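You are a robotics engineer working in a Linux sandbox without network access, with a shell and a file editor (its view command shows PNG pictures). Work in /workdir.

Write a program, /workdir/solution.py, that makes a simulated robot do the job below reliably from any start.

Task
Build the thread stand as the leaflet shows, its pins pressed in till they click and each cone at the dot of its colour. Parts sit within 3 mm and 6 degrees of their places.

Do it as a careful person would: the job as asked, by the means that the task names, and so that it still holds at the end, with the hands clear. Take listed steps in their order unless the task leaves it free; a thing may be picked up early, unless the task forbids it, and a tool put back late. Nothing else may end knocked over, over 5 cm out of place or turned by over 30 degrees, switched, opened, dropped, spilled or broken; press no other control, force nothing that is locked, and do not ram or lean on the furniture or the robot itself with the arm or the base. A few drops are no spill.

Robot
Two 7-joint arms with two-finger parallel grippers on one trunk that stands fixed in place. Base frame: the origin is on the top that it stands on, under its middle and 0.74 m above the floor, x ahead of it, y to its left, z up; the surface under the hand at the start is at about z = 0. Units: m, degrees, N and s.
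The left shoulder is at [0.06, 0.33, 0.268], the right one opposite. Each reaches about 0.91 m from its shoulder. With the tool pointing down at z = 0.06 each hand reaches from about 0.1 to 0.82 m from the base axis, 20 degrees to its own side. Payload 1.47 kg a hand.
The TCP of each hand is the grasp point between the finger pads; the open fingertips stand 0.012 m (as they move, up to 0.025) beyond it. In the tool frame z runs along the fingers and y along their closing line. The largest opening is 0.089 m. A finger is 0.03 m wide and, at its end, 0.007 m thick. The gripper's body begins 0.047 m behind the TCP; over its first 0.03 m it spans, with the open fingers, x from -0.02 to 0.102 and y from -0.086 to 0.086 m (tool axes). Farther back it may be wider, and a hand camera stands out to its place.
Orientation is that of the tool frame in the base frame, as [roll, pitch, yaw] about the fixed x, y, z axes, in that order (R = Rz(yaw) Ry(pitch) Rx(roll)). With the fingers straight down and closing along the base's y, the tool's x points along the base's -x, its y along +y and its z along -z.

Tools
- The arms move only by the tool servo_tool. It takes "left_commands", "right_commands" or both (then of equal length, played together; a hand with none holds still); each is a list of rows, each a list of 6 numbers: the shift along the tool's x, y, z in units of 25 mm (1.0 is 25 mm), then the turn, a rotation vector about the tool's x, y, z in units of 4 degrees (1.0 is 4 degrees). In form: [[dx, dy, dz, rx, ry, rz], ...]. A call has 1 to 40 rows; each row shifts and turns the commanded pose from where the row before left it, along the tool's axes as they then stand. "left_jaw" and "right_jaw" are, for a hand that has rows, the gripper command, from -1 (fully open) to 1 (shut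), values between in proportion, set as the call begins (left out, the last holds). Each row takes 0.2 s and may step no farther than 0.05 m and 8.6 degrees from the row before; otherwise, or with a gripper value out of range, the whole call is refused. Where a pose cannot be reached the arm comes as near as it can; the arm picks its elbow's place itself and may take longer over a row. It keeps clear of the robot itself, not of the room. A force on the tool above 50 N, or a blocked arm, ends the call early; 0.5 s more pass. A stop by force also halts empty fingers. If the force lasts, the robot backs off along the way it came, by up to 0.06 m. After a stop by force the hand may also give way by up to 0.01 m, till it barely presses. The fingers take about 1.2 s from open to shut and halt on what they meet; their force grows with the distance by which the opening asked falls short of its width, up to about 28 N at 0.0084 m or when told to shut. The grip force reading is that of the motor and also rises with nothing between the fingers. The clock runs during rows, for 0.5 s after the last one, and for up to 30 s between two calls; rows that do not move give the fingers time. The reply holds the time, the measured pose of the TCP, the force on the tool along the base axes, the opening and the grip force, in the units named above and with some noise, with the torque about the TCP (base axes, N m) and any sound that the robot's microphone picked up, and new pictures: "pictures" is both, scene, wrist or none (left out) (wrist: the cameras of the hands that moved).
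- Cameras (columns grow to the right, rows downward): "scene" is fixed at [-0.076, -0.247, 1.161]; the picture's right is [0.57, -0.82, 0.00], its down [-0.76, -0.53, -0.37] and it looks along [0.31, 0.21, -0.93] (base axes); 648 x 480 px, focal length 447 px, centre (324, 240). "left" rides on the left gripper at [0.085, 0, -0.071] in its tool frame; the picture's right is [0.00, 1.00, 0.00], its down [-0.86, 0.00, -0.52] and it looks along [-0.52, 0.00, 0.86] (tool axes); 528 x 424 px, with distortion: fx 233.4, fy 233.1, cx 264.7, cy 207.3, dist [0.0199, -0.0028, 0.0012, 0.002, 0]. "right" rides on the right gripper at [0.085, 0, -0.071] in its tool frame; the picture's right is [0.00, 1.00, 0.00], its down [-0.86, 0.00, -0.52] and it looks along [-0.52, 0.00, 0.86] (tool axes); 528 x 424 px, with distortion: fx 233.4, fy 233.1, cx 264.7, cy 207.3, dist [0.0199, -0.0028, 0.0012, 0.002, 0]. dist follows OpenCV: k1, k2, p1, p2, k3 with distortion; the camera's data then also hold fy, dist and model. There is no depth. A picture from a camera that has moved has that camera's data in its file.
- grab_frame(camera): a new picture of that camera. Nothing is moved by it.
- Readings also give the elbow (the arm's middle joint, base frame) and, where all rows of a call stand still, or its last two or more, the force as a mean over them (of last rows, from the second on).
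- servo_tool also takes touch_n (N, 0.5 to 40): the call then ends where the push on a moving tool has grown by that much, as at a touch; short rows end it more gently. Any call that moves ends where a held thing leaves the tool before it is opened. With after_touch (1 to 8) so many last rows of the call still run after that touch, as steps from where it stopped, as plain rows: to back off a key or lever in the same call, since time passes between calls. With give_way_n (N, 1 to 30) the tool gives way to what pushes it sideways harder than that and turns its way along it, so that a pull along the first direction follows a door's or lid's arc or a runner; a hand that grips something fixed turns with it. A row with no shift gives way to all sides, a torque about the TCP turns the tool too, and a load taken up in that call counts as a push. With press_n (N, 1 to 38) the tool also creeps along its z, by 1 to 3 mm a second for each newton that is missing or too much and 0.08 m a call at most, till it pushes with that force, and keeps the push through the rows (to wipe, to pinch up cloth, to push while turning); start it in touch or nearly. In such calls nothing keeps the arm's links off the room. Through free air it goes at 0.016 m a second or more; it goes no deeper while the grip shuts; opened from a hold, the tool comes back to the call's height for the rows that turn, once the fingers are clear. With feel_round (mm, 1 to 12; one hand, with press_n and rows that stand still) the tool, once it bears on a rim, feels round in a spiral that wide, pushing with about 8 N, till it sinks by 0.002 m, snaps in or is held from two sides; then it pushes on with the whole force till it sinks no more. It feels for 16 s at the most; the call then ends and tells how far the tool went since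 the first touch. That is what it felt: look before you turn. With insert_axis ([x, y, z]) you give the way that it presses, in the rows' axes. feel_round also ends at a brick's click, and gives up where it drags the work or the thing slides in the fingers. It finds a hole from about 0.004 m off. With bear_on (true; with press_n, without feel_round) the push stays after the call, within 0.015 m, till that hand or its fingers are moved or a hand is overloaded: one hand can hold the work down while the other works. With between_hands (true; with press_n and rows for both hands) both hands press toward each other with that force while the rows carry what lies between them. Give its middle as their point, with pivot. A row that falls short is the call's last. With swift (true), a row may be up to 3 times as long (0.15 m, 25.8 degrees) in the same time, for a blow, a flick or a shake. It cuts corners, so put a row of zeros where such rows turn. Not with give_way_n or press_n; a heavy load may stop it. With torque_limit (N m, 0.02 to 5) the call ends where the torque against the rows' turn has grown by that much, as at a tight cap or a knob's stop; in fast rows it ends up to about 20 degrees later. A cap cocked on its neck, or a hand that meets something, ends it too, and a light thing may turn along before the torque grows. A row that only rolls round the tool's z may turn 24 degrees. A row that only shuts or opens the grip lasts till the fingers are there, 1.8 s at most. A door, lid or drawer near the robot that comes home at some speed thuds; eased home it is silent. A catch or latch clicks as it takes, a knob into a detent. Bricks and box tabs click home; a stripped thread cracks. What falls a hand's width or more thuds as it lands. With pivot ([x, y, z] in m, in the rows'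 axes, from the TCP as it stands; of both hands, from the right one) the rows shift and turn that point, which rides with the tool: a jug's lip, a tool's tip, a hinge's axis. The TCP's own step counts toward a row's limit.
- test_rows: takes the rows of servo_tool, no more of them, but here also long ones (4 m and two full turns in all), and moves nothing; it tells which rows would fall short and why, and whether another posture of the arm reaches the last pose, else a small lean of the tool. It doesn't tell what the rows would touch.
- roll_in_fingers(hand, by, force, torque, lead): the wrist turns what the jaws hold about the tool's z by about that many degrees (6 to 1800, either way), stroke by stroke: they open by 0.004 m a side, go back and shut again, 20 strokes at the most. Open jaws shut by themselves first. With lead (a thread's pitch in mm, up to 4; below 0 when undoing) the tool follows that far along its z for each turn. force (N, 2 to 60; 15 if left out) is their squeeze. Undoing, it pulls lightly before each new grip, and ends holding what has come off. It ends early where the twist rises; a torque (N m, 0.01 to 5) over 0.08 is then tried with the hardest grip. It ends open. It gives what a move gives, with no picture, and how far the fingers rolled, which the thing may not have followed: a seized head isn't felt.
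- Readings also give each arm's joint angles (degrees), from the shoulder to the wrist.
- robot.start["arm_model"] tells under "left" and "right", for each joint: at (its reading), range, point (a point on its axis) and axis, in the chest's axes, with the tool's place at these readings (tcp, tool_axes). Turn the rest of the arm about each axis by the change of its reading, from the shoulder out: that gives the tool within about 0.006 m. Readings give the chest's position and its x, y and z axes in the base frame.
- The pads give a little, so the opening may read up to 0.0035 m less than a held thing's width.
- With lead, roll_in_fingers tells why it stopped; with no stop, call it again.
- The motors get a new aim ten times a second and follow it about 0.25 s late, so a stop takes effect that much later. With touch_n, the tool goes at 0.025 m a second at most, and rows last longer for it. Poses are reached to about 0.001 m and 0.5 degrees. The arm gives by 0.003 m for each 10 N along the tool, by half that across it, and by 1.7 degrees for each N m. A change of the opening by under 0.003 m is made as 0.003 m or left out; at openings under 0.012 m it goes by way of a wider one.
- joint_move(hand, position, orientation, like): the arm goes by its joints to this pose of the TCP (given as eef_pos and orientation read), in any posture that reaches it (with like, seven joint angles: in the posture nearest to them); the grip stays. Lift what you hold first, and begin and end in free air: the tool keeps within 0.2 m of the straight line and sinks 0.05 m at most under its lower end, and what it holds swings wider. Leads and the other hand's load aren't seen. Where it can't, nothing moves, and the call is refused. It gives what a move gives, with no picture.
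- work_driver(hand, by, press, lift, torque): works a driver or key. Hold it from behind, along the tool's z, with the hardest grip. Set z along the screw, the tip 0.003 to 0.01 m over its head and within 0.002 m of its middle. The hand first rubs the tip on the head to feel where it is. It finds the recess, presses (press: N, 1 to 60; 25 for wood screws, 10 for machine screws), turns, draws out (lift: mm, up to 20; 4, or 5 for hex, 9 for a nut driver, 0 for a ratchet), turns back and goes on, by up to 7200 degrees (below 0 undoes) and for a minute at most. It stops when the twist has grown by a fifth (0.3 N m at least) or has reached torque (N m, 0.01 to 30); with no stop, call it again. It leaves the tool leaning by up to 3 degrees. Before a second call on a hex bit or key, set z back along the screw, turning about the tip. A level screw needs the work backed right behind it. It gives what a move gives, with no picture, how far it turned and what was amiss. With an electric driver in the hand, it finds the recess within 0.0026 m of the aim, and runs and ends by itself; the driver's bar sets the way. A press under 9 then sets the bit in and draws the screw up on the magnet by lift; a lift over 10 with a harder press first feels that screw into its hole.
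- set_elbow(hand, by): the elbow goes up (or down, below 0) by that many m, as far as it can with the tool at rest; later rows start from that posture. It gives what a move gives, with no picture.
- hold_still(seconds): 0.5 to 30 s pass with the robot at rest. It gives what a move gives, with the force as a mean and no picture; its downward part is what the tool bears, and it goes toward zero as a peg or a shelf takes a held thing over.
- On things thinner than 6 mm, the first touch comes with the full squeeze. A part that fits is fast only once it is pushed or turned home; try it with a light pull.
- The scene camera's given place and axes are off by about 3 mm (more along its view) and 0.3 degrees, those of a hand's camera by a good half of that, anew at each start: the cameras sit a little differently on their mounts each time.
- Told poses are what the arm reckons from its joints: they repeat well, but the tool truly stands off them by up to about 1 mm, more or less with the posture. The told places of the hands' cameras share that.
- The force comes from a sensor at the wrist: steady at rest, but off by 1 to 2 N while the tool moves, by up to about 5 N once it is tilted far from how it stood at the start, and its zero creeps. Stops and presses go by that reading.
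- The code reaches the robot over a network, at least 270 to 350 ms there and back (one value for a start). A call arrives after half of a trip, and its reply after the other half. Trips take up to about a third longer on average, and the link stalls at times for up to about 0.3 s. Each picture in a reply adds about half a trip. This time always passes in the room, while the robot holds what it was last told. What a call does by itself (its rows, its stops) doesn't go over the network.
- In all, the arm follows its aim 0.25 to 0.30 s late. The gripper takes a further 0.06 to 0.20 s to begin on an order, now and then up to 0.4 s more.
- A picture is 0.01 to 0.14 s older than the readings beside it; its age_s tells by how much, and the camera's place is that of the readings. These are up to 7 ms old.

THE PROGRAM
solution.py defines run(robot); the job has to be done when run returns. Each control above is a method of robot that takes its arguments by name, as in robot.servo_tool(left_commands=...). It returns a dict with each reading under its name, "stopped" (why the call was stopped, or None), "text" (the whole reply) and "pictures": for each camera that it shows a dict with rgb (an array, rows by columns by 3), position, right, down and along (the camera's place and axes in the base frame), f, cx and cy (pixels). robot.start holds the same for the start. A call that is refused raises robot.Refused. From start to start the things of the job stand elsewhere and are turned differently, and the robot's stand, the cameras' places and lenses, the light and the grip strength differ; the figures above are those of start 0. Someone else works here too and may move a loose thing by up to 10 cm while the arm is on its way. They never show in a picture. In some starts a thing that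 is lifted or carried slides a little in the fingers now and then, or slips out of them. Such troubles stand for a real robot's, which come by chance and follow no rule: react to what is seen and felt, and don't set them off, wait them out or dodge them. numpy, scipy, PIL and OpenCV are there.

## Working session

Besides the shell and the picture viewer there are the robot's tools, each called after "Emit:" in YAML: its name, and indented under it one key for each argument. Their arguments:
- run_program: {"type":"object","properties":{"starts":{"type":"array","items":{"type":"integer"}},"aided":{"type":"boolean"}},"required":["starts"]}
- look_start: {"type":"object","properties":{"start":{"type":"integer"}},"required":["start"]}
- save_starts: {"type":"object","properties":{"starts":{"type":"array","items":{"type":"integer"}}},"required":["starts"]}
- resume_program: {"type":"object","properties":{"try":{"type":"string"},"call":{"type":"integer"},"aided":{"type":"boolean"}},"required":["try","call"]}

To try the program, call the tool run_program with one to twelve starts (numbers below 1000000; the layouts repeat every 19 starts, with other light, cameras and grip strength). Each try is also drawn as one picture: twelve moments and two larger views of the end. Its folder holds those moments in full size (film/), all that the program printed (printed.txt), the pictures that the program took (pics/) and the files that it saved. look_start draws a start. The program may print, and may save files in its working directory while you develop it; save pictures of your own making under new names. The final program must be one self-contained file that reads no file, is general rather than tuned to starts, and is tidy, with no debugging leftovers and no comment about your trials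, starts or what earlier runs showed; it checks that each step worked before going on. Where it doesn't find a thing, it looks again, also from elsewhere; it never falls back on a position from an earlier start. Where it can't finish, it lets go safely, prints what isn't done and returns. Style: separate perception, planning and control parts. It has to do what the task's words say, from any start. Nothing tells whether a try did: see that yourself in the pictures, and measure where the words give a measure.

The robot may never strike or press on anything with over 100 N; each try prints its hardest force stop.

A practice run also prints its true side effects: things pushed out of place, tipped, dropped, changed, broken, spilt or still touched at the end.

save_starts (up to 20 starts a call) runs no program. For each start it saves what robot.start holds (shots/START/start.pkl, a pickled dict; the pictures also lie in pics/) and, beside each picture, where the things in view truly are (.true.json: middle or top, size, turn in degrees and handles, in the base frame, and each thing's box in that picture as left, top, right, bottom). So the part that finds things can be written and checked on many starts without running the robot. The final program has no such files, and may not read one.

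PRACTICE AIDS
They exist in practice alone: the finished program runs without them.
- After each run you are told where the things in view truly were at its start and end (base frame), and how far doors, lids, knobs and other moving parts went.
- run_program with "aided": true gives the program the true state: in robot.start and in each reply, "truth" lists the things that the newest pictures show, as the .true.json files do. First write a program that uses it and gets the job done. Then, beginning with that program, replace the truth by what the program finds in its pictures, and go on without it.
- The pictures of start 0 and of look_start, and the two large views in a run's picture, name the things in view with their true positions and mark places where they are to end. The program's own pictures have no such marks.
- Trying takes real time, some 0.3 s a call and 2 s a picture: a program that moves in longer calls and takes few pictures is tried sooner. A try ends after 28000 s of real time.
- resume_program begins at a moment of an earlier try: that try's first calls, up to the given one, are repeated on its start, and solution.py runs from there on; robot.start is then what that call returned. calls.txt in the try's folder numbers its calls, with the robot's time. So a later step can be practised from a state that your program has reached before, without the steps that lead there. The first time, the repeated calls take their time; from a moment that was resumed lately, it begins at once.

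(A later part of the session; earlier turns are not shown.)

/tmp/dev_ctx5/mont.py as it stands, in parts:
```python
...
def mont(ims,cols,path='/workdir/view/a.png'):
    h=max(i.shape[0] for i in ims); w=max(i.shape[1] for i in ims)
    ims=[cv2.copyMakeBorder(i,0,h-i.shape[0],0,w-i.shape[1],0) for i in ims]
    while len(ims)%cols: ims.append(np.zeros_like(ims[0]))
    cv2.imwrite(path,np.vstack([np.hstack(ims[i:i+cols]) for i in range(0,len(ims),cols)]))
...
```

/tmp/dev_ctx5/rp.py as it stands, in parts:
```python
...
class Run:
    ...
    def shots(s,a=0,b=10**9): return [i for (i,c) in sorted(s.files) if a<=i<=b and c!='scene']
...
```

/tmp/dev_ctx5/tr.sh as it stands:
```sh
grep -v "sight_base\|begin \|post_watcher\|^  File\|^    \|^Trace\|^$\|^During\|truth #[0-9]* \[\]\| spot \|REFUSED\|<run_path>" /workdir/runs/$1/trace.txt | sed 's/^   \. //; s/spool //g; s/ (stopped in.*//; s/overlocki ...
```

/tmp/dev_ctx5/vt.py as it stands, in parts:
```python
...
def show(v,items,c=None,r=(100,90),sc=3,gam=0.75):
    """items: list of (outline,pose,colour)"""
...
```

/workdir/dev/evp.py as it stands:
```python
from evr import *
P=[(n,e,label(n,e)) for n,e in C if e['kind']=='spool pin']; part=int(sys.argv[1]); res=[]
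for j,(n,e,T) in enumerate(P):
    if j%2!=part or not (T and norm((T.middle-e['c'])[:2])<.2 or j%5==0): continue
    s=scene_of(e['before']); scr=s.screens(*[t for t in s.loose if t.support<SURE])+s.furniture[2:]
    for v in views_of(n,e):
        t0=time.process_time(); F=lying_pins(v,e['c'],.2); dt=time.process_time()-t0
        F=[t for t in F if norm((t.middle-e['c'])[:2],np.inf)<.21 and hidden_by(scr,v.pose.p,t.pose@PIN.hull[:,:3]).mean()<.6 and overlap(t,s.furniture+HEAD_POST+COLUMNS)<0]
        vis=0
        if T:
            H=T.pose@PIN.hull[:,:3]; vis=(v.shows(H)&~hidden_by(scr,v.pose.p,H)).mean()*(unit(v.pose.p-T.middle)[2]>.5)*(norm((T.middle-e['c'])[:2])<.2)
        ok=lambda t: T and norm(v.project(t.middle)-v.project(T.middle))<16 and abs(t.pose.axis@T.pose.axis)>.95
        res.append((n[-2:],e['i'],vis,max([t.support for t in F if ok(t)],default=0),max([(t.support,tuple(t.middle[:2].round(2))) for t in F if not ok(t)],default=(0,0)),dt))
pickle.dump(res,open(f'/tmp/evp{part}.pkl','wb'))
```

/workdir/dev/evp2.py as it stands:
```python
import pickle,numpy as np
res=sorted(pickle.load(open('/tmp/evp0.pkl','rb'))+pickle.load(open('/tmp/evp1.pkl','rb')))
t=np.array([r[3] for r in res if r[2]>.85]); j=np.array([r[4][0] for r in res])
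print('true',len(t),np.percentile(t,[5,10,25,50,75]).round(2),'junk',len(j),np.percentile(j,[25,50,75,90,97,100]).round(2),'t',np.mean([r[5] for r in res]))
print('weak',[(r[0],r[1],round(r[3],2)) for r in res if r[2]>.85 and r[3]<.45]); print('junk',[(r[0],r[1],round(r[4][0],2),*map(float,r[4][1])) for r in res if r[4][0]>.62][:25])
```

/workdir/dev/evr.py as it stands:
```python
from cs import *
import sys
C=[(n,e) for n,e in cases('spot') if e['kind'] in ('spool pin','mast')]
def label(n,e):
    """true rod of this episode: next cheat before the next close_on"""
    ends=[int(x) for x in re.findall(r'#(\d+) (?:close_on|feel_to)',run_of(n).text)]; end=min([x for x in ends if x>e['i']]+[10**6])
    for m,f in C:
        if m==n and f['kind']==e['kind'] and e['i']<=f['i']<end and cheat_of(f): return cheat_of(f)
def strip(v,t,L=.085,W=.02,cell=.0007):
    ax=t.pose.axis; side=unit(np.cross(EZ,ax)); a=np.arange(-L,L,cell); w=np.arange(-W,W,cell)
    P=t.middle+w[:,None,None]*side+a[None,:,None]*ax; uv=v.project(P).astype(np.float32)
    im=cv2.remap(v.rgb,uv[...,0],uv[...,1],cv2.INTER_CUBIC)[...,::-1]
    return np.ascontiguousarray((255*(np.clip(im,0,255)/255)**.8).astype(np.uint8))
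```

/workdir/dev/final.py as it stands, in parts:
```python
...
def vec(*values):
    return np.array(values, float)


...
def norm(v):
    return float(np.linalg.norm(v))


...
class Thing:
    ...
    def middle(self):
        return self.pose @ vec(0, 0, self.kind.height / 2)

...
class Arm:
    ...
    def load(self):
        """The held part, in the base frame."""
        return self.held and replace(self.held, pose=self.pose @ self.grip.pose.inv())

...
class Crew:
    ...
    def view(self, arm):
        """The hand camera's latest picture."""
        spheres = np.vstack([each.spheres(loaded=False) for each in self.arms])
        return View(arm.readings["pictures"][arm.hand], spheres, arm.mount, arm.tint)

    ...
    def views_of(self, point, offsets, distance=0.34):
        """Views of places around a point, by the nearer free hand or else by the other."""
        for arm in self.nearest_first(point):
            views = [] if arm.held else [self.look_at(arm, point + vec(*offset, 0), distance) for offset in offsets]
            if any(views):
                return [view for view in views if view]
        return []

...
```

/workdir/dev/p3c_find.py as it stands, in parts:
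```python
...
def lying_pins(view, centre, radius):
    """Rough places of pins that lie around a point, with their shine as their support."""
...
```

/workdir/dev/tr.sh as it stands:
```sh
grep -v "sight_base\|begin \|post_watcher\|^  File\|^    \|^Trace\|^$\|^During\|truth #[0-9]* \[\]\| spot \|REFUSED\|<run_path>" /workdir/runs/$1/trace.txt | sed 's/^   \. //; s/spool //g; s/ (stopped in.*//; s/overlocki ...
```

```bash
cd /workdir/dev; sed -i "s/norm((t.middle-e\['c'\])\[:2\],np.inf)/abs((t.middle-e['c'])[:2]).max()/" evp.py; (python3 evp.py 0 & python3 evp.py 1; wait); python3 evp2.py
```

```text
true 95 [0.22 0.42 0.76 0.94 1.  ] junk 165 [0.41 0.53 0.78 0.96 0.98 1.  ] t 0.631869339957576
weak [('58', 50, 0.32), ('64', 50, 0.44), ('67', 74, 0.38), ('67', 78, 0), ('67', 78, 0.43), ('67', 92, 0.37), ('67', 108, 0), ('67', 112, 0), ('69', 74, 0), ('69', 78, 0), ('69', 340, 0.34), ('70', 79, 0.42)]
junk [('57', 48, 0.68, 0.45, 0.34), ('58', 50, 1.0, 0.55, 0.13), ('58', 87, 0.8, 0.55, 0.13), ('58', 87, 0.98, 0.55, 0.14), ('60', 51, 0.8, 0.5, 0.39), ('60', 51, 0.85, 0.5, 0.11), ('61', 90, 0.67, 0.21, 0.08), ('61', 115, 0.67, 0.19, 0.27), ('61', 173, 0.94, 0.5, -0.63), ('61', 173, 1.0, 0.29, -0.34), ('61', 177, 0.94, 0.49, -0.65), ('61', 177, 0.92, 0.44, -0.56), ('61', 181, 0.96, 0.63, -0.57), ('61', 181, 0.98, 0.56, -0.63), ('61', 191, 0.69, 0.36, -0.45), ('61', 231, 0.73, 0.56, 0.4), ('61', 231, 0.76, 0.56, 0.42), ('61', 279, 0.76, 0.22, 0.07), ('61', 279, 0.69, -0.04, -0.12), ('61', 289, 0.75, 0.11, 0.1), ('64', 50, 0.7, 0.34, 0.14), ('66', 81, 0.67, 0.29, 0.17), ('66', 139, 0.93, 0.49, -0.63), ('66', 169, 0.74, 0.56, 0.41), ('66', 169, 0.95, 0.55, 0.45)]
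```

```bash
cd /workdir; dev/py <<'E'
from evr import *
res=sorted(pickle.load(open('/tmp/evp0.pkl','rb'))+pickle.load(open('/tmp/evp1.pkl','rb')))
J=[r for r in res if r[4][0]>.66]; print(len(J)); ims=[]; done=[]
for r in J:
    if any(d[0]==r[0] and norm(vec(*d[1])-r[4][1])<.03 for d in done): continue
    done.append((r[0],r[4][1]))
    n,e=[(n,e) for n,e in C if n[-2:]==r[0] and e['i']==r[1]][0]
    for v in views_of(n,e):
        F=[t for t in lying_pins(v,e['c'],.2) if abs(t.support-r[4][0])<1e-6 and norm(t.middle[:2]-r[4][1])<.01]
        if F: ims.append(cv2.copyMakeBorder(lab(strip(v,F[0],.09,.045,.0007),f'{r[0]}/{r[1]} {r[4][0]:.2f} {r[4][1][0]},{r[4][1][1]}'),0,4,0,4,0)); break
    if len(ims)==36: break
mont(ims,6)
E
```

```text
59
```

View /workdir/view/a.png

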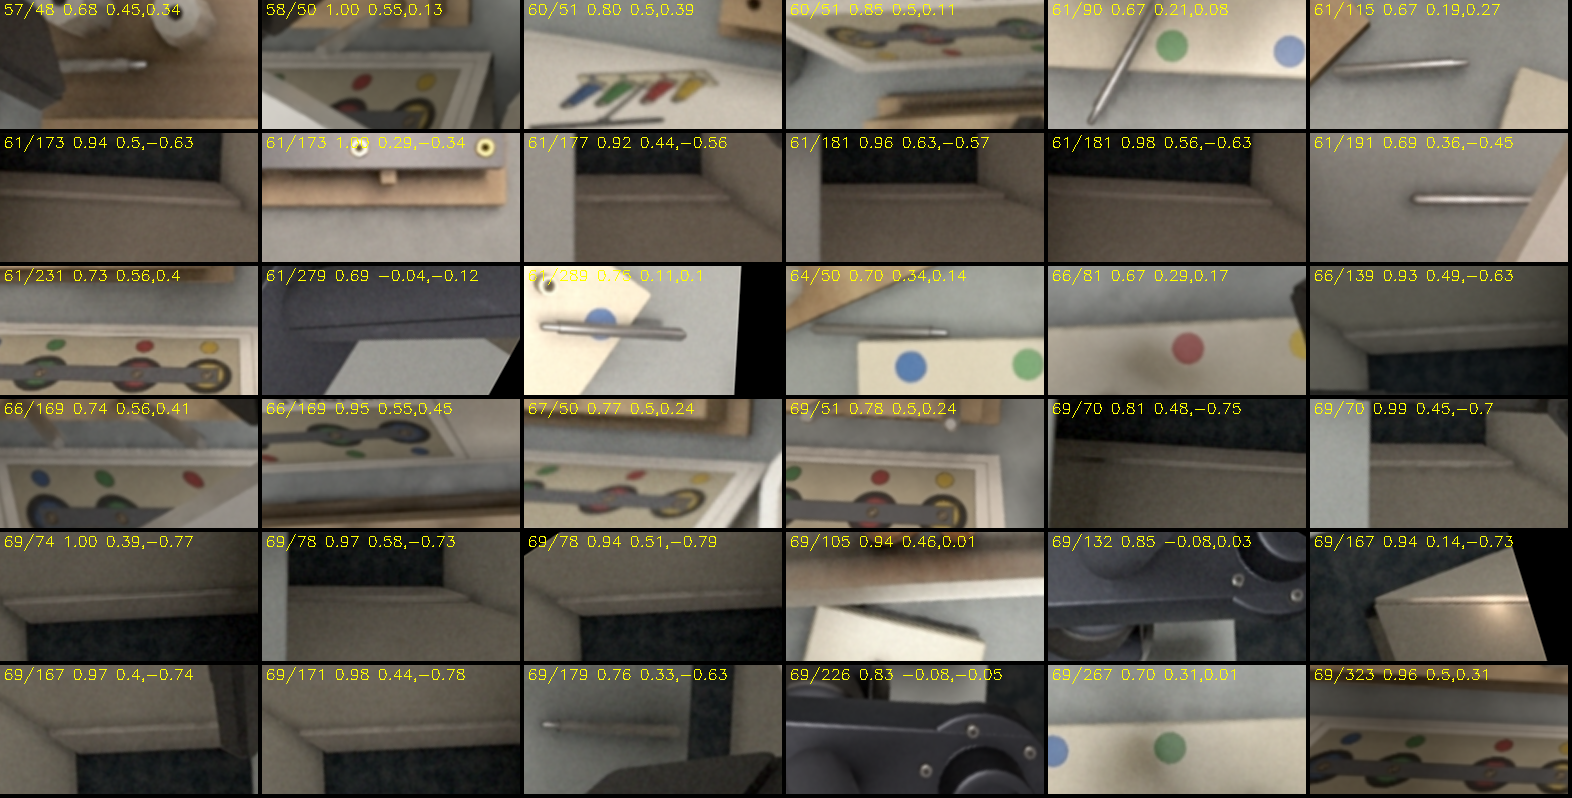

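```bash
cd /workdir; f() { sh dev/tr.sh 017_start$1 170 | awk -v a="$2" -v n=$3 '$0~a{p=1} p&&c++<n'; echo; }; f 63 "INJECT #327" 9;  f 66 "INJECT #728" 4; f 67 "INJECT #448" 4; f 70 "INJECT #407" 4; f 67 "INJECT #68" 0; dev/py <<'E'
ims=[]
for s,i,c in ((63,338,(.397,-.103,.02)),(66,738,(.325,-.138,.03)),(67,458,(.26,-.417,.03)),(70,414,(.315,-.122,.06)),(66,50,(.465,.391,.05)),(63,48,(.277,.075,0)),(64,50,(.369,.153,0)),(67,159,(.46,.047,0))):
    R=Run(f'017_start{s}'); i=R.shots(0,i)[-1]; v=R.view(i)
    ims.append(lab(show(v,c=vec(*c),r=(100,100),sc=2),f'{s} {i}'))
mont(ims,4)
E
```

```text
INJECT #327 cone [291.9 -36.8 372.4]
cone 1: the cone has slipped out of the left hand
truth #334 [([0.397, -0.103, 0.022], 95), ([0.32, -0.47, 0.064], 0), ([0.265, -0.365, 0.064], 0), ([0.396, -0.414, 0.064], 0)] found ['cone/st [ 308.  -470.4   64. ] s0.8
truth #339 [([0.397, -0.103, 0.022], 95), ([0.32, -0.47, 0.064], 0), ([0.265, -0.365, 0.064], 0), ([0.396, -0.414, 0.064], 0)] found ['cone/st [ 308.  -470.4   64. ] s0.8
truth #344 [([0.397, -0.103, 0.022], 95), ([0.32, -0.47, 0.064], 0), ([0.265, -0.365, 0.064], 0), ([0.396, -0.414, 0.064], 0)] found ['cone/st [ 308.  -470.4   64. ] s0.8
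truth #349 [([0.397, -0.103, 0.022], 95), ([0.32, -0.47, 0.064], 0), ([0.265, -0.365, 0.064], 0), ([0.396, -0.414, 0.064], 0)] found ['cone/st [ 308.  -470.4   64. ] s0.8
truth #353 [([0.397, -0.103, 0.022], 95), ([0.32, -0.47, 0.064], 0), ([0.265, -0.365, 0.064], 0), ([0.396, -0.414, 0.064], 0)] found ['cone/st [ 308.  -470.4   64. ] s0.8
truth #358 [([0.397, -0.103, 0.022], 95), ([0.32, -0.47, 0.064], 0), ([0.265, -0.365, 0.064], 0), ([0.396, -0.414, 0.064], 0)] found ['cone/st [ 308.  -470.4   64. ] s0.8
truth #362 [([0.397, -0.103, 0.022], 95), ([0.32, -0.47, 0.064], 0), ([0.265, -0.365, 0.064], 0), ([0.396, -0.414, 0.064], 0)] found ['cone/st [ 308.  -470.4   64. ] s0.8

INJECT #728 cone [303.2 -20.9 281.6]
cone 1: the cone has slipped out of the right hand
truth #735 [([0.325, -0.135, 0.031], 95), ([0.348, -0.218, 0.064], 0), ([0.269, -0.121, 0.064], 0), ([0.387, -0.125, 0.064], 0)] found ['cone/st [ 264.7 -115.1   64. ] s0
cone 1: neither hand can get at a cone

INJECT #448 cone [ 307.4 -326.1  205. ]
cone 2: the cone has slipped out of the right hand
truth #454 [([0.201, -0.393, 0.064], 0), ([0.263, -0.42, 0.031], 95), ([0.175, -0.264, 0.064], 0), ([0.332, -0.275, 0.064], 0)] found ['cone/st [ 332.  -275.9   64. ] s0.
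truth #459 [([0.201, -0.393, 0.064], 0), ([0.263, -0.42, 0.031], 95), ([0.175, -0.264, 0.064], 0), ([0.332, -0.275, 0.064], 0)] found ['cone/st [ 175.  -264.8   64.5] s0.

INJECT #407 cone [ 316.5 -100.6  204.9]
cone 1: the cone has slipped out of the right hand
truth #413 [([0.316, -0.122, 0.085], 11), ([0.325, -0.52, 0.064], 0), ([0.227, -0.401, 0.064], 0), ([0.35, -0.419, 0.064], 0)] found ['cone/st [ 226.6 -400.9   64. ] s0.8
truth #417 [([0.316, -0.122, 0.085], 11), ([0.325, -0.52, 0.064], 0), ([0.227, -0.401, 0.064], 0), ([0.35, -0.419, 0.064], 0)] found ['cone/st [ 226.6 -400.9   64. ] s0.8
```

View /workdir/view/a.png

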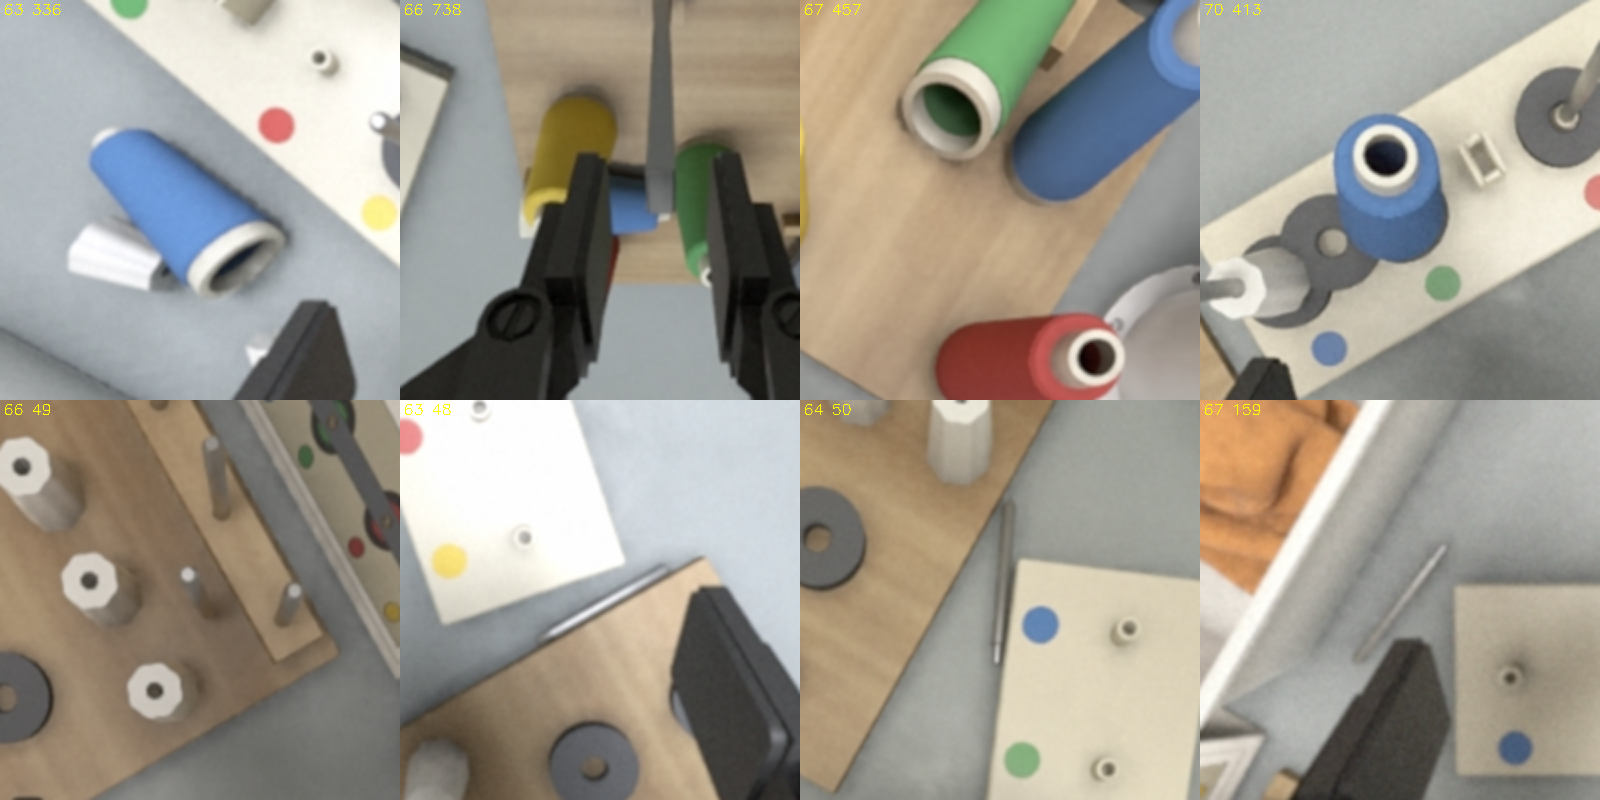

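```bash
cd /workdir; wc -l dev/p*.py; ls runs | tail -20
```

```text
     5 dev/p0_head.py
   144 dev/p1_geom.py
   198 dev/p2_arm.py
   321 dev/p3a_view.py
   160 dev/p3b_parts.py
   202 dev/p3c_find.py
   239 dev/p3d_scene.py
   236 dev/p4_plan.py
   246 dev/p4b_grips.py
   143 dev/p5_control.py
   149 dev/p5b_crew.py
   114 dev/p6_survey.py
   343 dev/p7_job.py
  2500 total
015_start43
015_start44
015_start48
015_start50
016_start39
016_start40
016_start43
016_start45
016_start52
016_start54
017_start57
017_start58
017_start60
017_start61
017_start63
017_start64
017_start66
017_start67
017_start69
017_start70
```

```bash
cd /workdir; sh dev/mk.sh trace.py; wc -l solution.py; cat dev/trace.py; cat dev/tr.sh; cat dev/mk.sh
```

```text
2580 solution.py
np.set_printoptions(suppress=True,linewidth=160,precision=1)
def _wrap(owner,name,show):
    f=getattr(owner,name) if not isinstance(owner,dict) else owner[name]
    def g(*a,**k):
        r=f(*a,**k)
        try:
            m=show(r,*a,**k)
            if m: print('   .',_now(),name,m)
        except Exception as e: print('   . show',name,repr(e))
        return r
    if isinstance(owner,dict): owner[name]=g
    else: setattr(owner,name,g)
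_R=[None]
_init=_Rec.__init__
def _i(s,r): _init(s,r); _R[0]=s
_Rec.__init__=_i
def _now(): return f'#{len(_R[0].log)-1}'
def _true(name,p,r=0.04):
    T=[e[2] for e in _R[0].log if isinstance(e[2],dict)][-1].get('truth') or []; T=T.get('things',T) if isinstance(T,dict) else T
    T=[t for t in T if t['name'].endswith(name) and norm(p-t['centre'])<r]
    return min(T,key=lambda t:norm(p-t['centre'])) if T else None
def _tt(t):
    T=_true(t.kind.name,t.middle); return f" TRUE{(T['centre']-t.middle)*1e3} t{T['tilt']}" if T else ''
def _t(t): return f'{t.kind.name}/{t.rest[:2]} {t.middle*1e3} s{t.support:.2f}/{t.seen}'
_wrap(globals(),'fit_mount',lambda r,v,*a: f'{len(v)} views {r[0].p*1e3} {rotvec_of(r[0].R)*1e3} s{r[1].support:.2f} base {r[1].pose.p*1e3}')
_wrap(Scene,'spot',lambda r,s,v,kind,*a: '; '.join(_t(t) for t in s.loose if t.kind is kind))
_wrap(Scene,'spot_fixture',lambda r,s,v,kind,*a: f'{kind.name} {r and s.fixtures[kind].pose.p*1e3}')
_wrap(Scene,'sight_base',lambda r,s,*a: f'{(s.base.inv()@r.pose.p)*1e3} s{r.support:.2f}/{r.seen}')
_wrap(Scene,'sight_top',lambda r,s,*a: f'{r*1e3}')
_wrap(Scene,'sight_built',lambda r,s,v,t: f'{t.kind.name} {len(v)}v d{(r.middle-t.middle)*1e3} tilt {angle_between(r.pose.axis,EZ):.1f} s{r.support:.2f}/{r.seen}'+_tt(t.placed(s.base)))
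_wrap(Arm,'feel_to',lambda r,a,t,f,*x,**k: f'{f}N left {r*1e3:.1f} z {a.pose.p[2]:.4f} F{a.readings[a.hand+"_force"]} w{a.opening}'+' click'*a.heard_click)
_wrap(Arm,'feel_round',lambda r,a,*x: ' | '.join(l[:70] for l in a.readings['text'].splitlines() if 'since' in l or l.startswith(('stopped','heard'))))
_wrap(Handler,'close_on',lambda r,b,a,t,g: f'{a.hand} w{a.opening} g{a.readings[a.hand+"_grip_force"]} lean {g.lean:.0f} hold {g.hold.point}')
_wrap(Handler,'hand_over',lambda r,b,a: f'{a.hand} {r}')
_wrap(Handler,'put_down',lambda r,b,a: f'{b.survey.lost[-1][1]*1e3}')
_wrap(Crew,'post_watcher',lambda r,c,a,p,*x: f'{(r.pose@CAMERA_AT-p)*1e3 if r else None}')
_wrap(Crew,'begin',lambda r,c,a,s,*x: f'{a.hand} cost {s.cost:.1f} q{np.degrees(a.q).round()}')
def _held(r,v,t,fr,*a):
    d=fr.inv()@r.pose@t.pose.inv()@fr
    return f'{t.kind.name} d{d.p*1e3} r{np.degrees(rotvec_of(d.R))} foot{(r.pose.p-t.pose.p)*1e3} s{r.support:.2f}/{r.seen}'+_tt(r)
_wrap(globals(),'refit_held',_held)
_refit=refit
def refit(views,thing,*a,**k):
    import sys
    r=_refit(views,thing,*a,**k); n=sys._getframe(1).f_code.co_name
    if n in ('take',): print('   .',_now(),n,_t(r),'d',(r.middle-thing.middle)*1e3)
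    return r
_sl=Scene.sight_loose
def _sl2(s,v,t,*a):
    import sys
    r=_sl(s,v,t,*a)
    if sys._getframe(1).f_code.co_name=='sight': print('   .',_now(),'sight',_t(r),'d',(r.middle-t.middle)*1e3,f'up{r.pose.axis[2]:.2f}'+_tt(r))
    return r
Scene.sight_loose=_sl2
_wrap(Scene,'adjust_board',lambda r,s,v,k: f'{k.name} {s.fixtures[k].pose.p*1e3}')
_wrap(Builder,'has_fallen_into_place',lambda r,*a: r and 'yes')
grep -v "sight_base\|begin \|post_watcher\|^  File\|^    \|^Trace\|^$\|^During\|truth #[0-9]* \[\]\| spot \|REFUSED\|<run_path>" /workdir/runs/$1/trace.txt | sed 's/^   \. //; s/spool //g; s/ (stopped in.*//; s/overlocking //' | cut -c1-${2:-130}
cd /workdir/dev
cat p0_head.py p1_geom.py p2_arm.py p3a_view.py p3b_parts.py p3c_find.py p3d_scene.py p4_plan.py p4b_grips.py p5_control.py p5b_crew.py p6_survey.py p7_job.py > final.py
if [ "$1" = final ]; then cp final.py ../solution.py; else cat final.py dbg.py $1 > ../solution.py; fi
python3 -m pyflakes final.py 2>/dev/null; python3 -c "import final"
```

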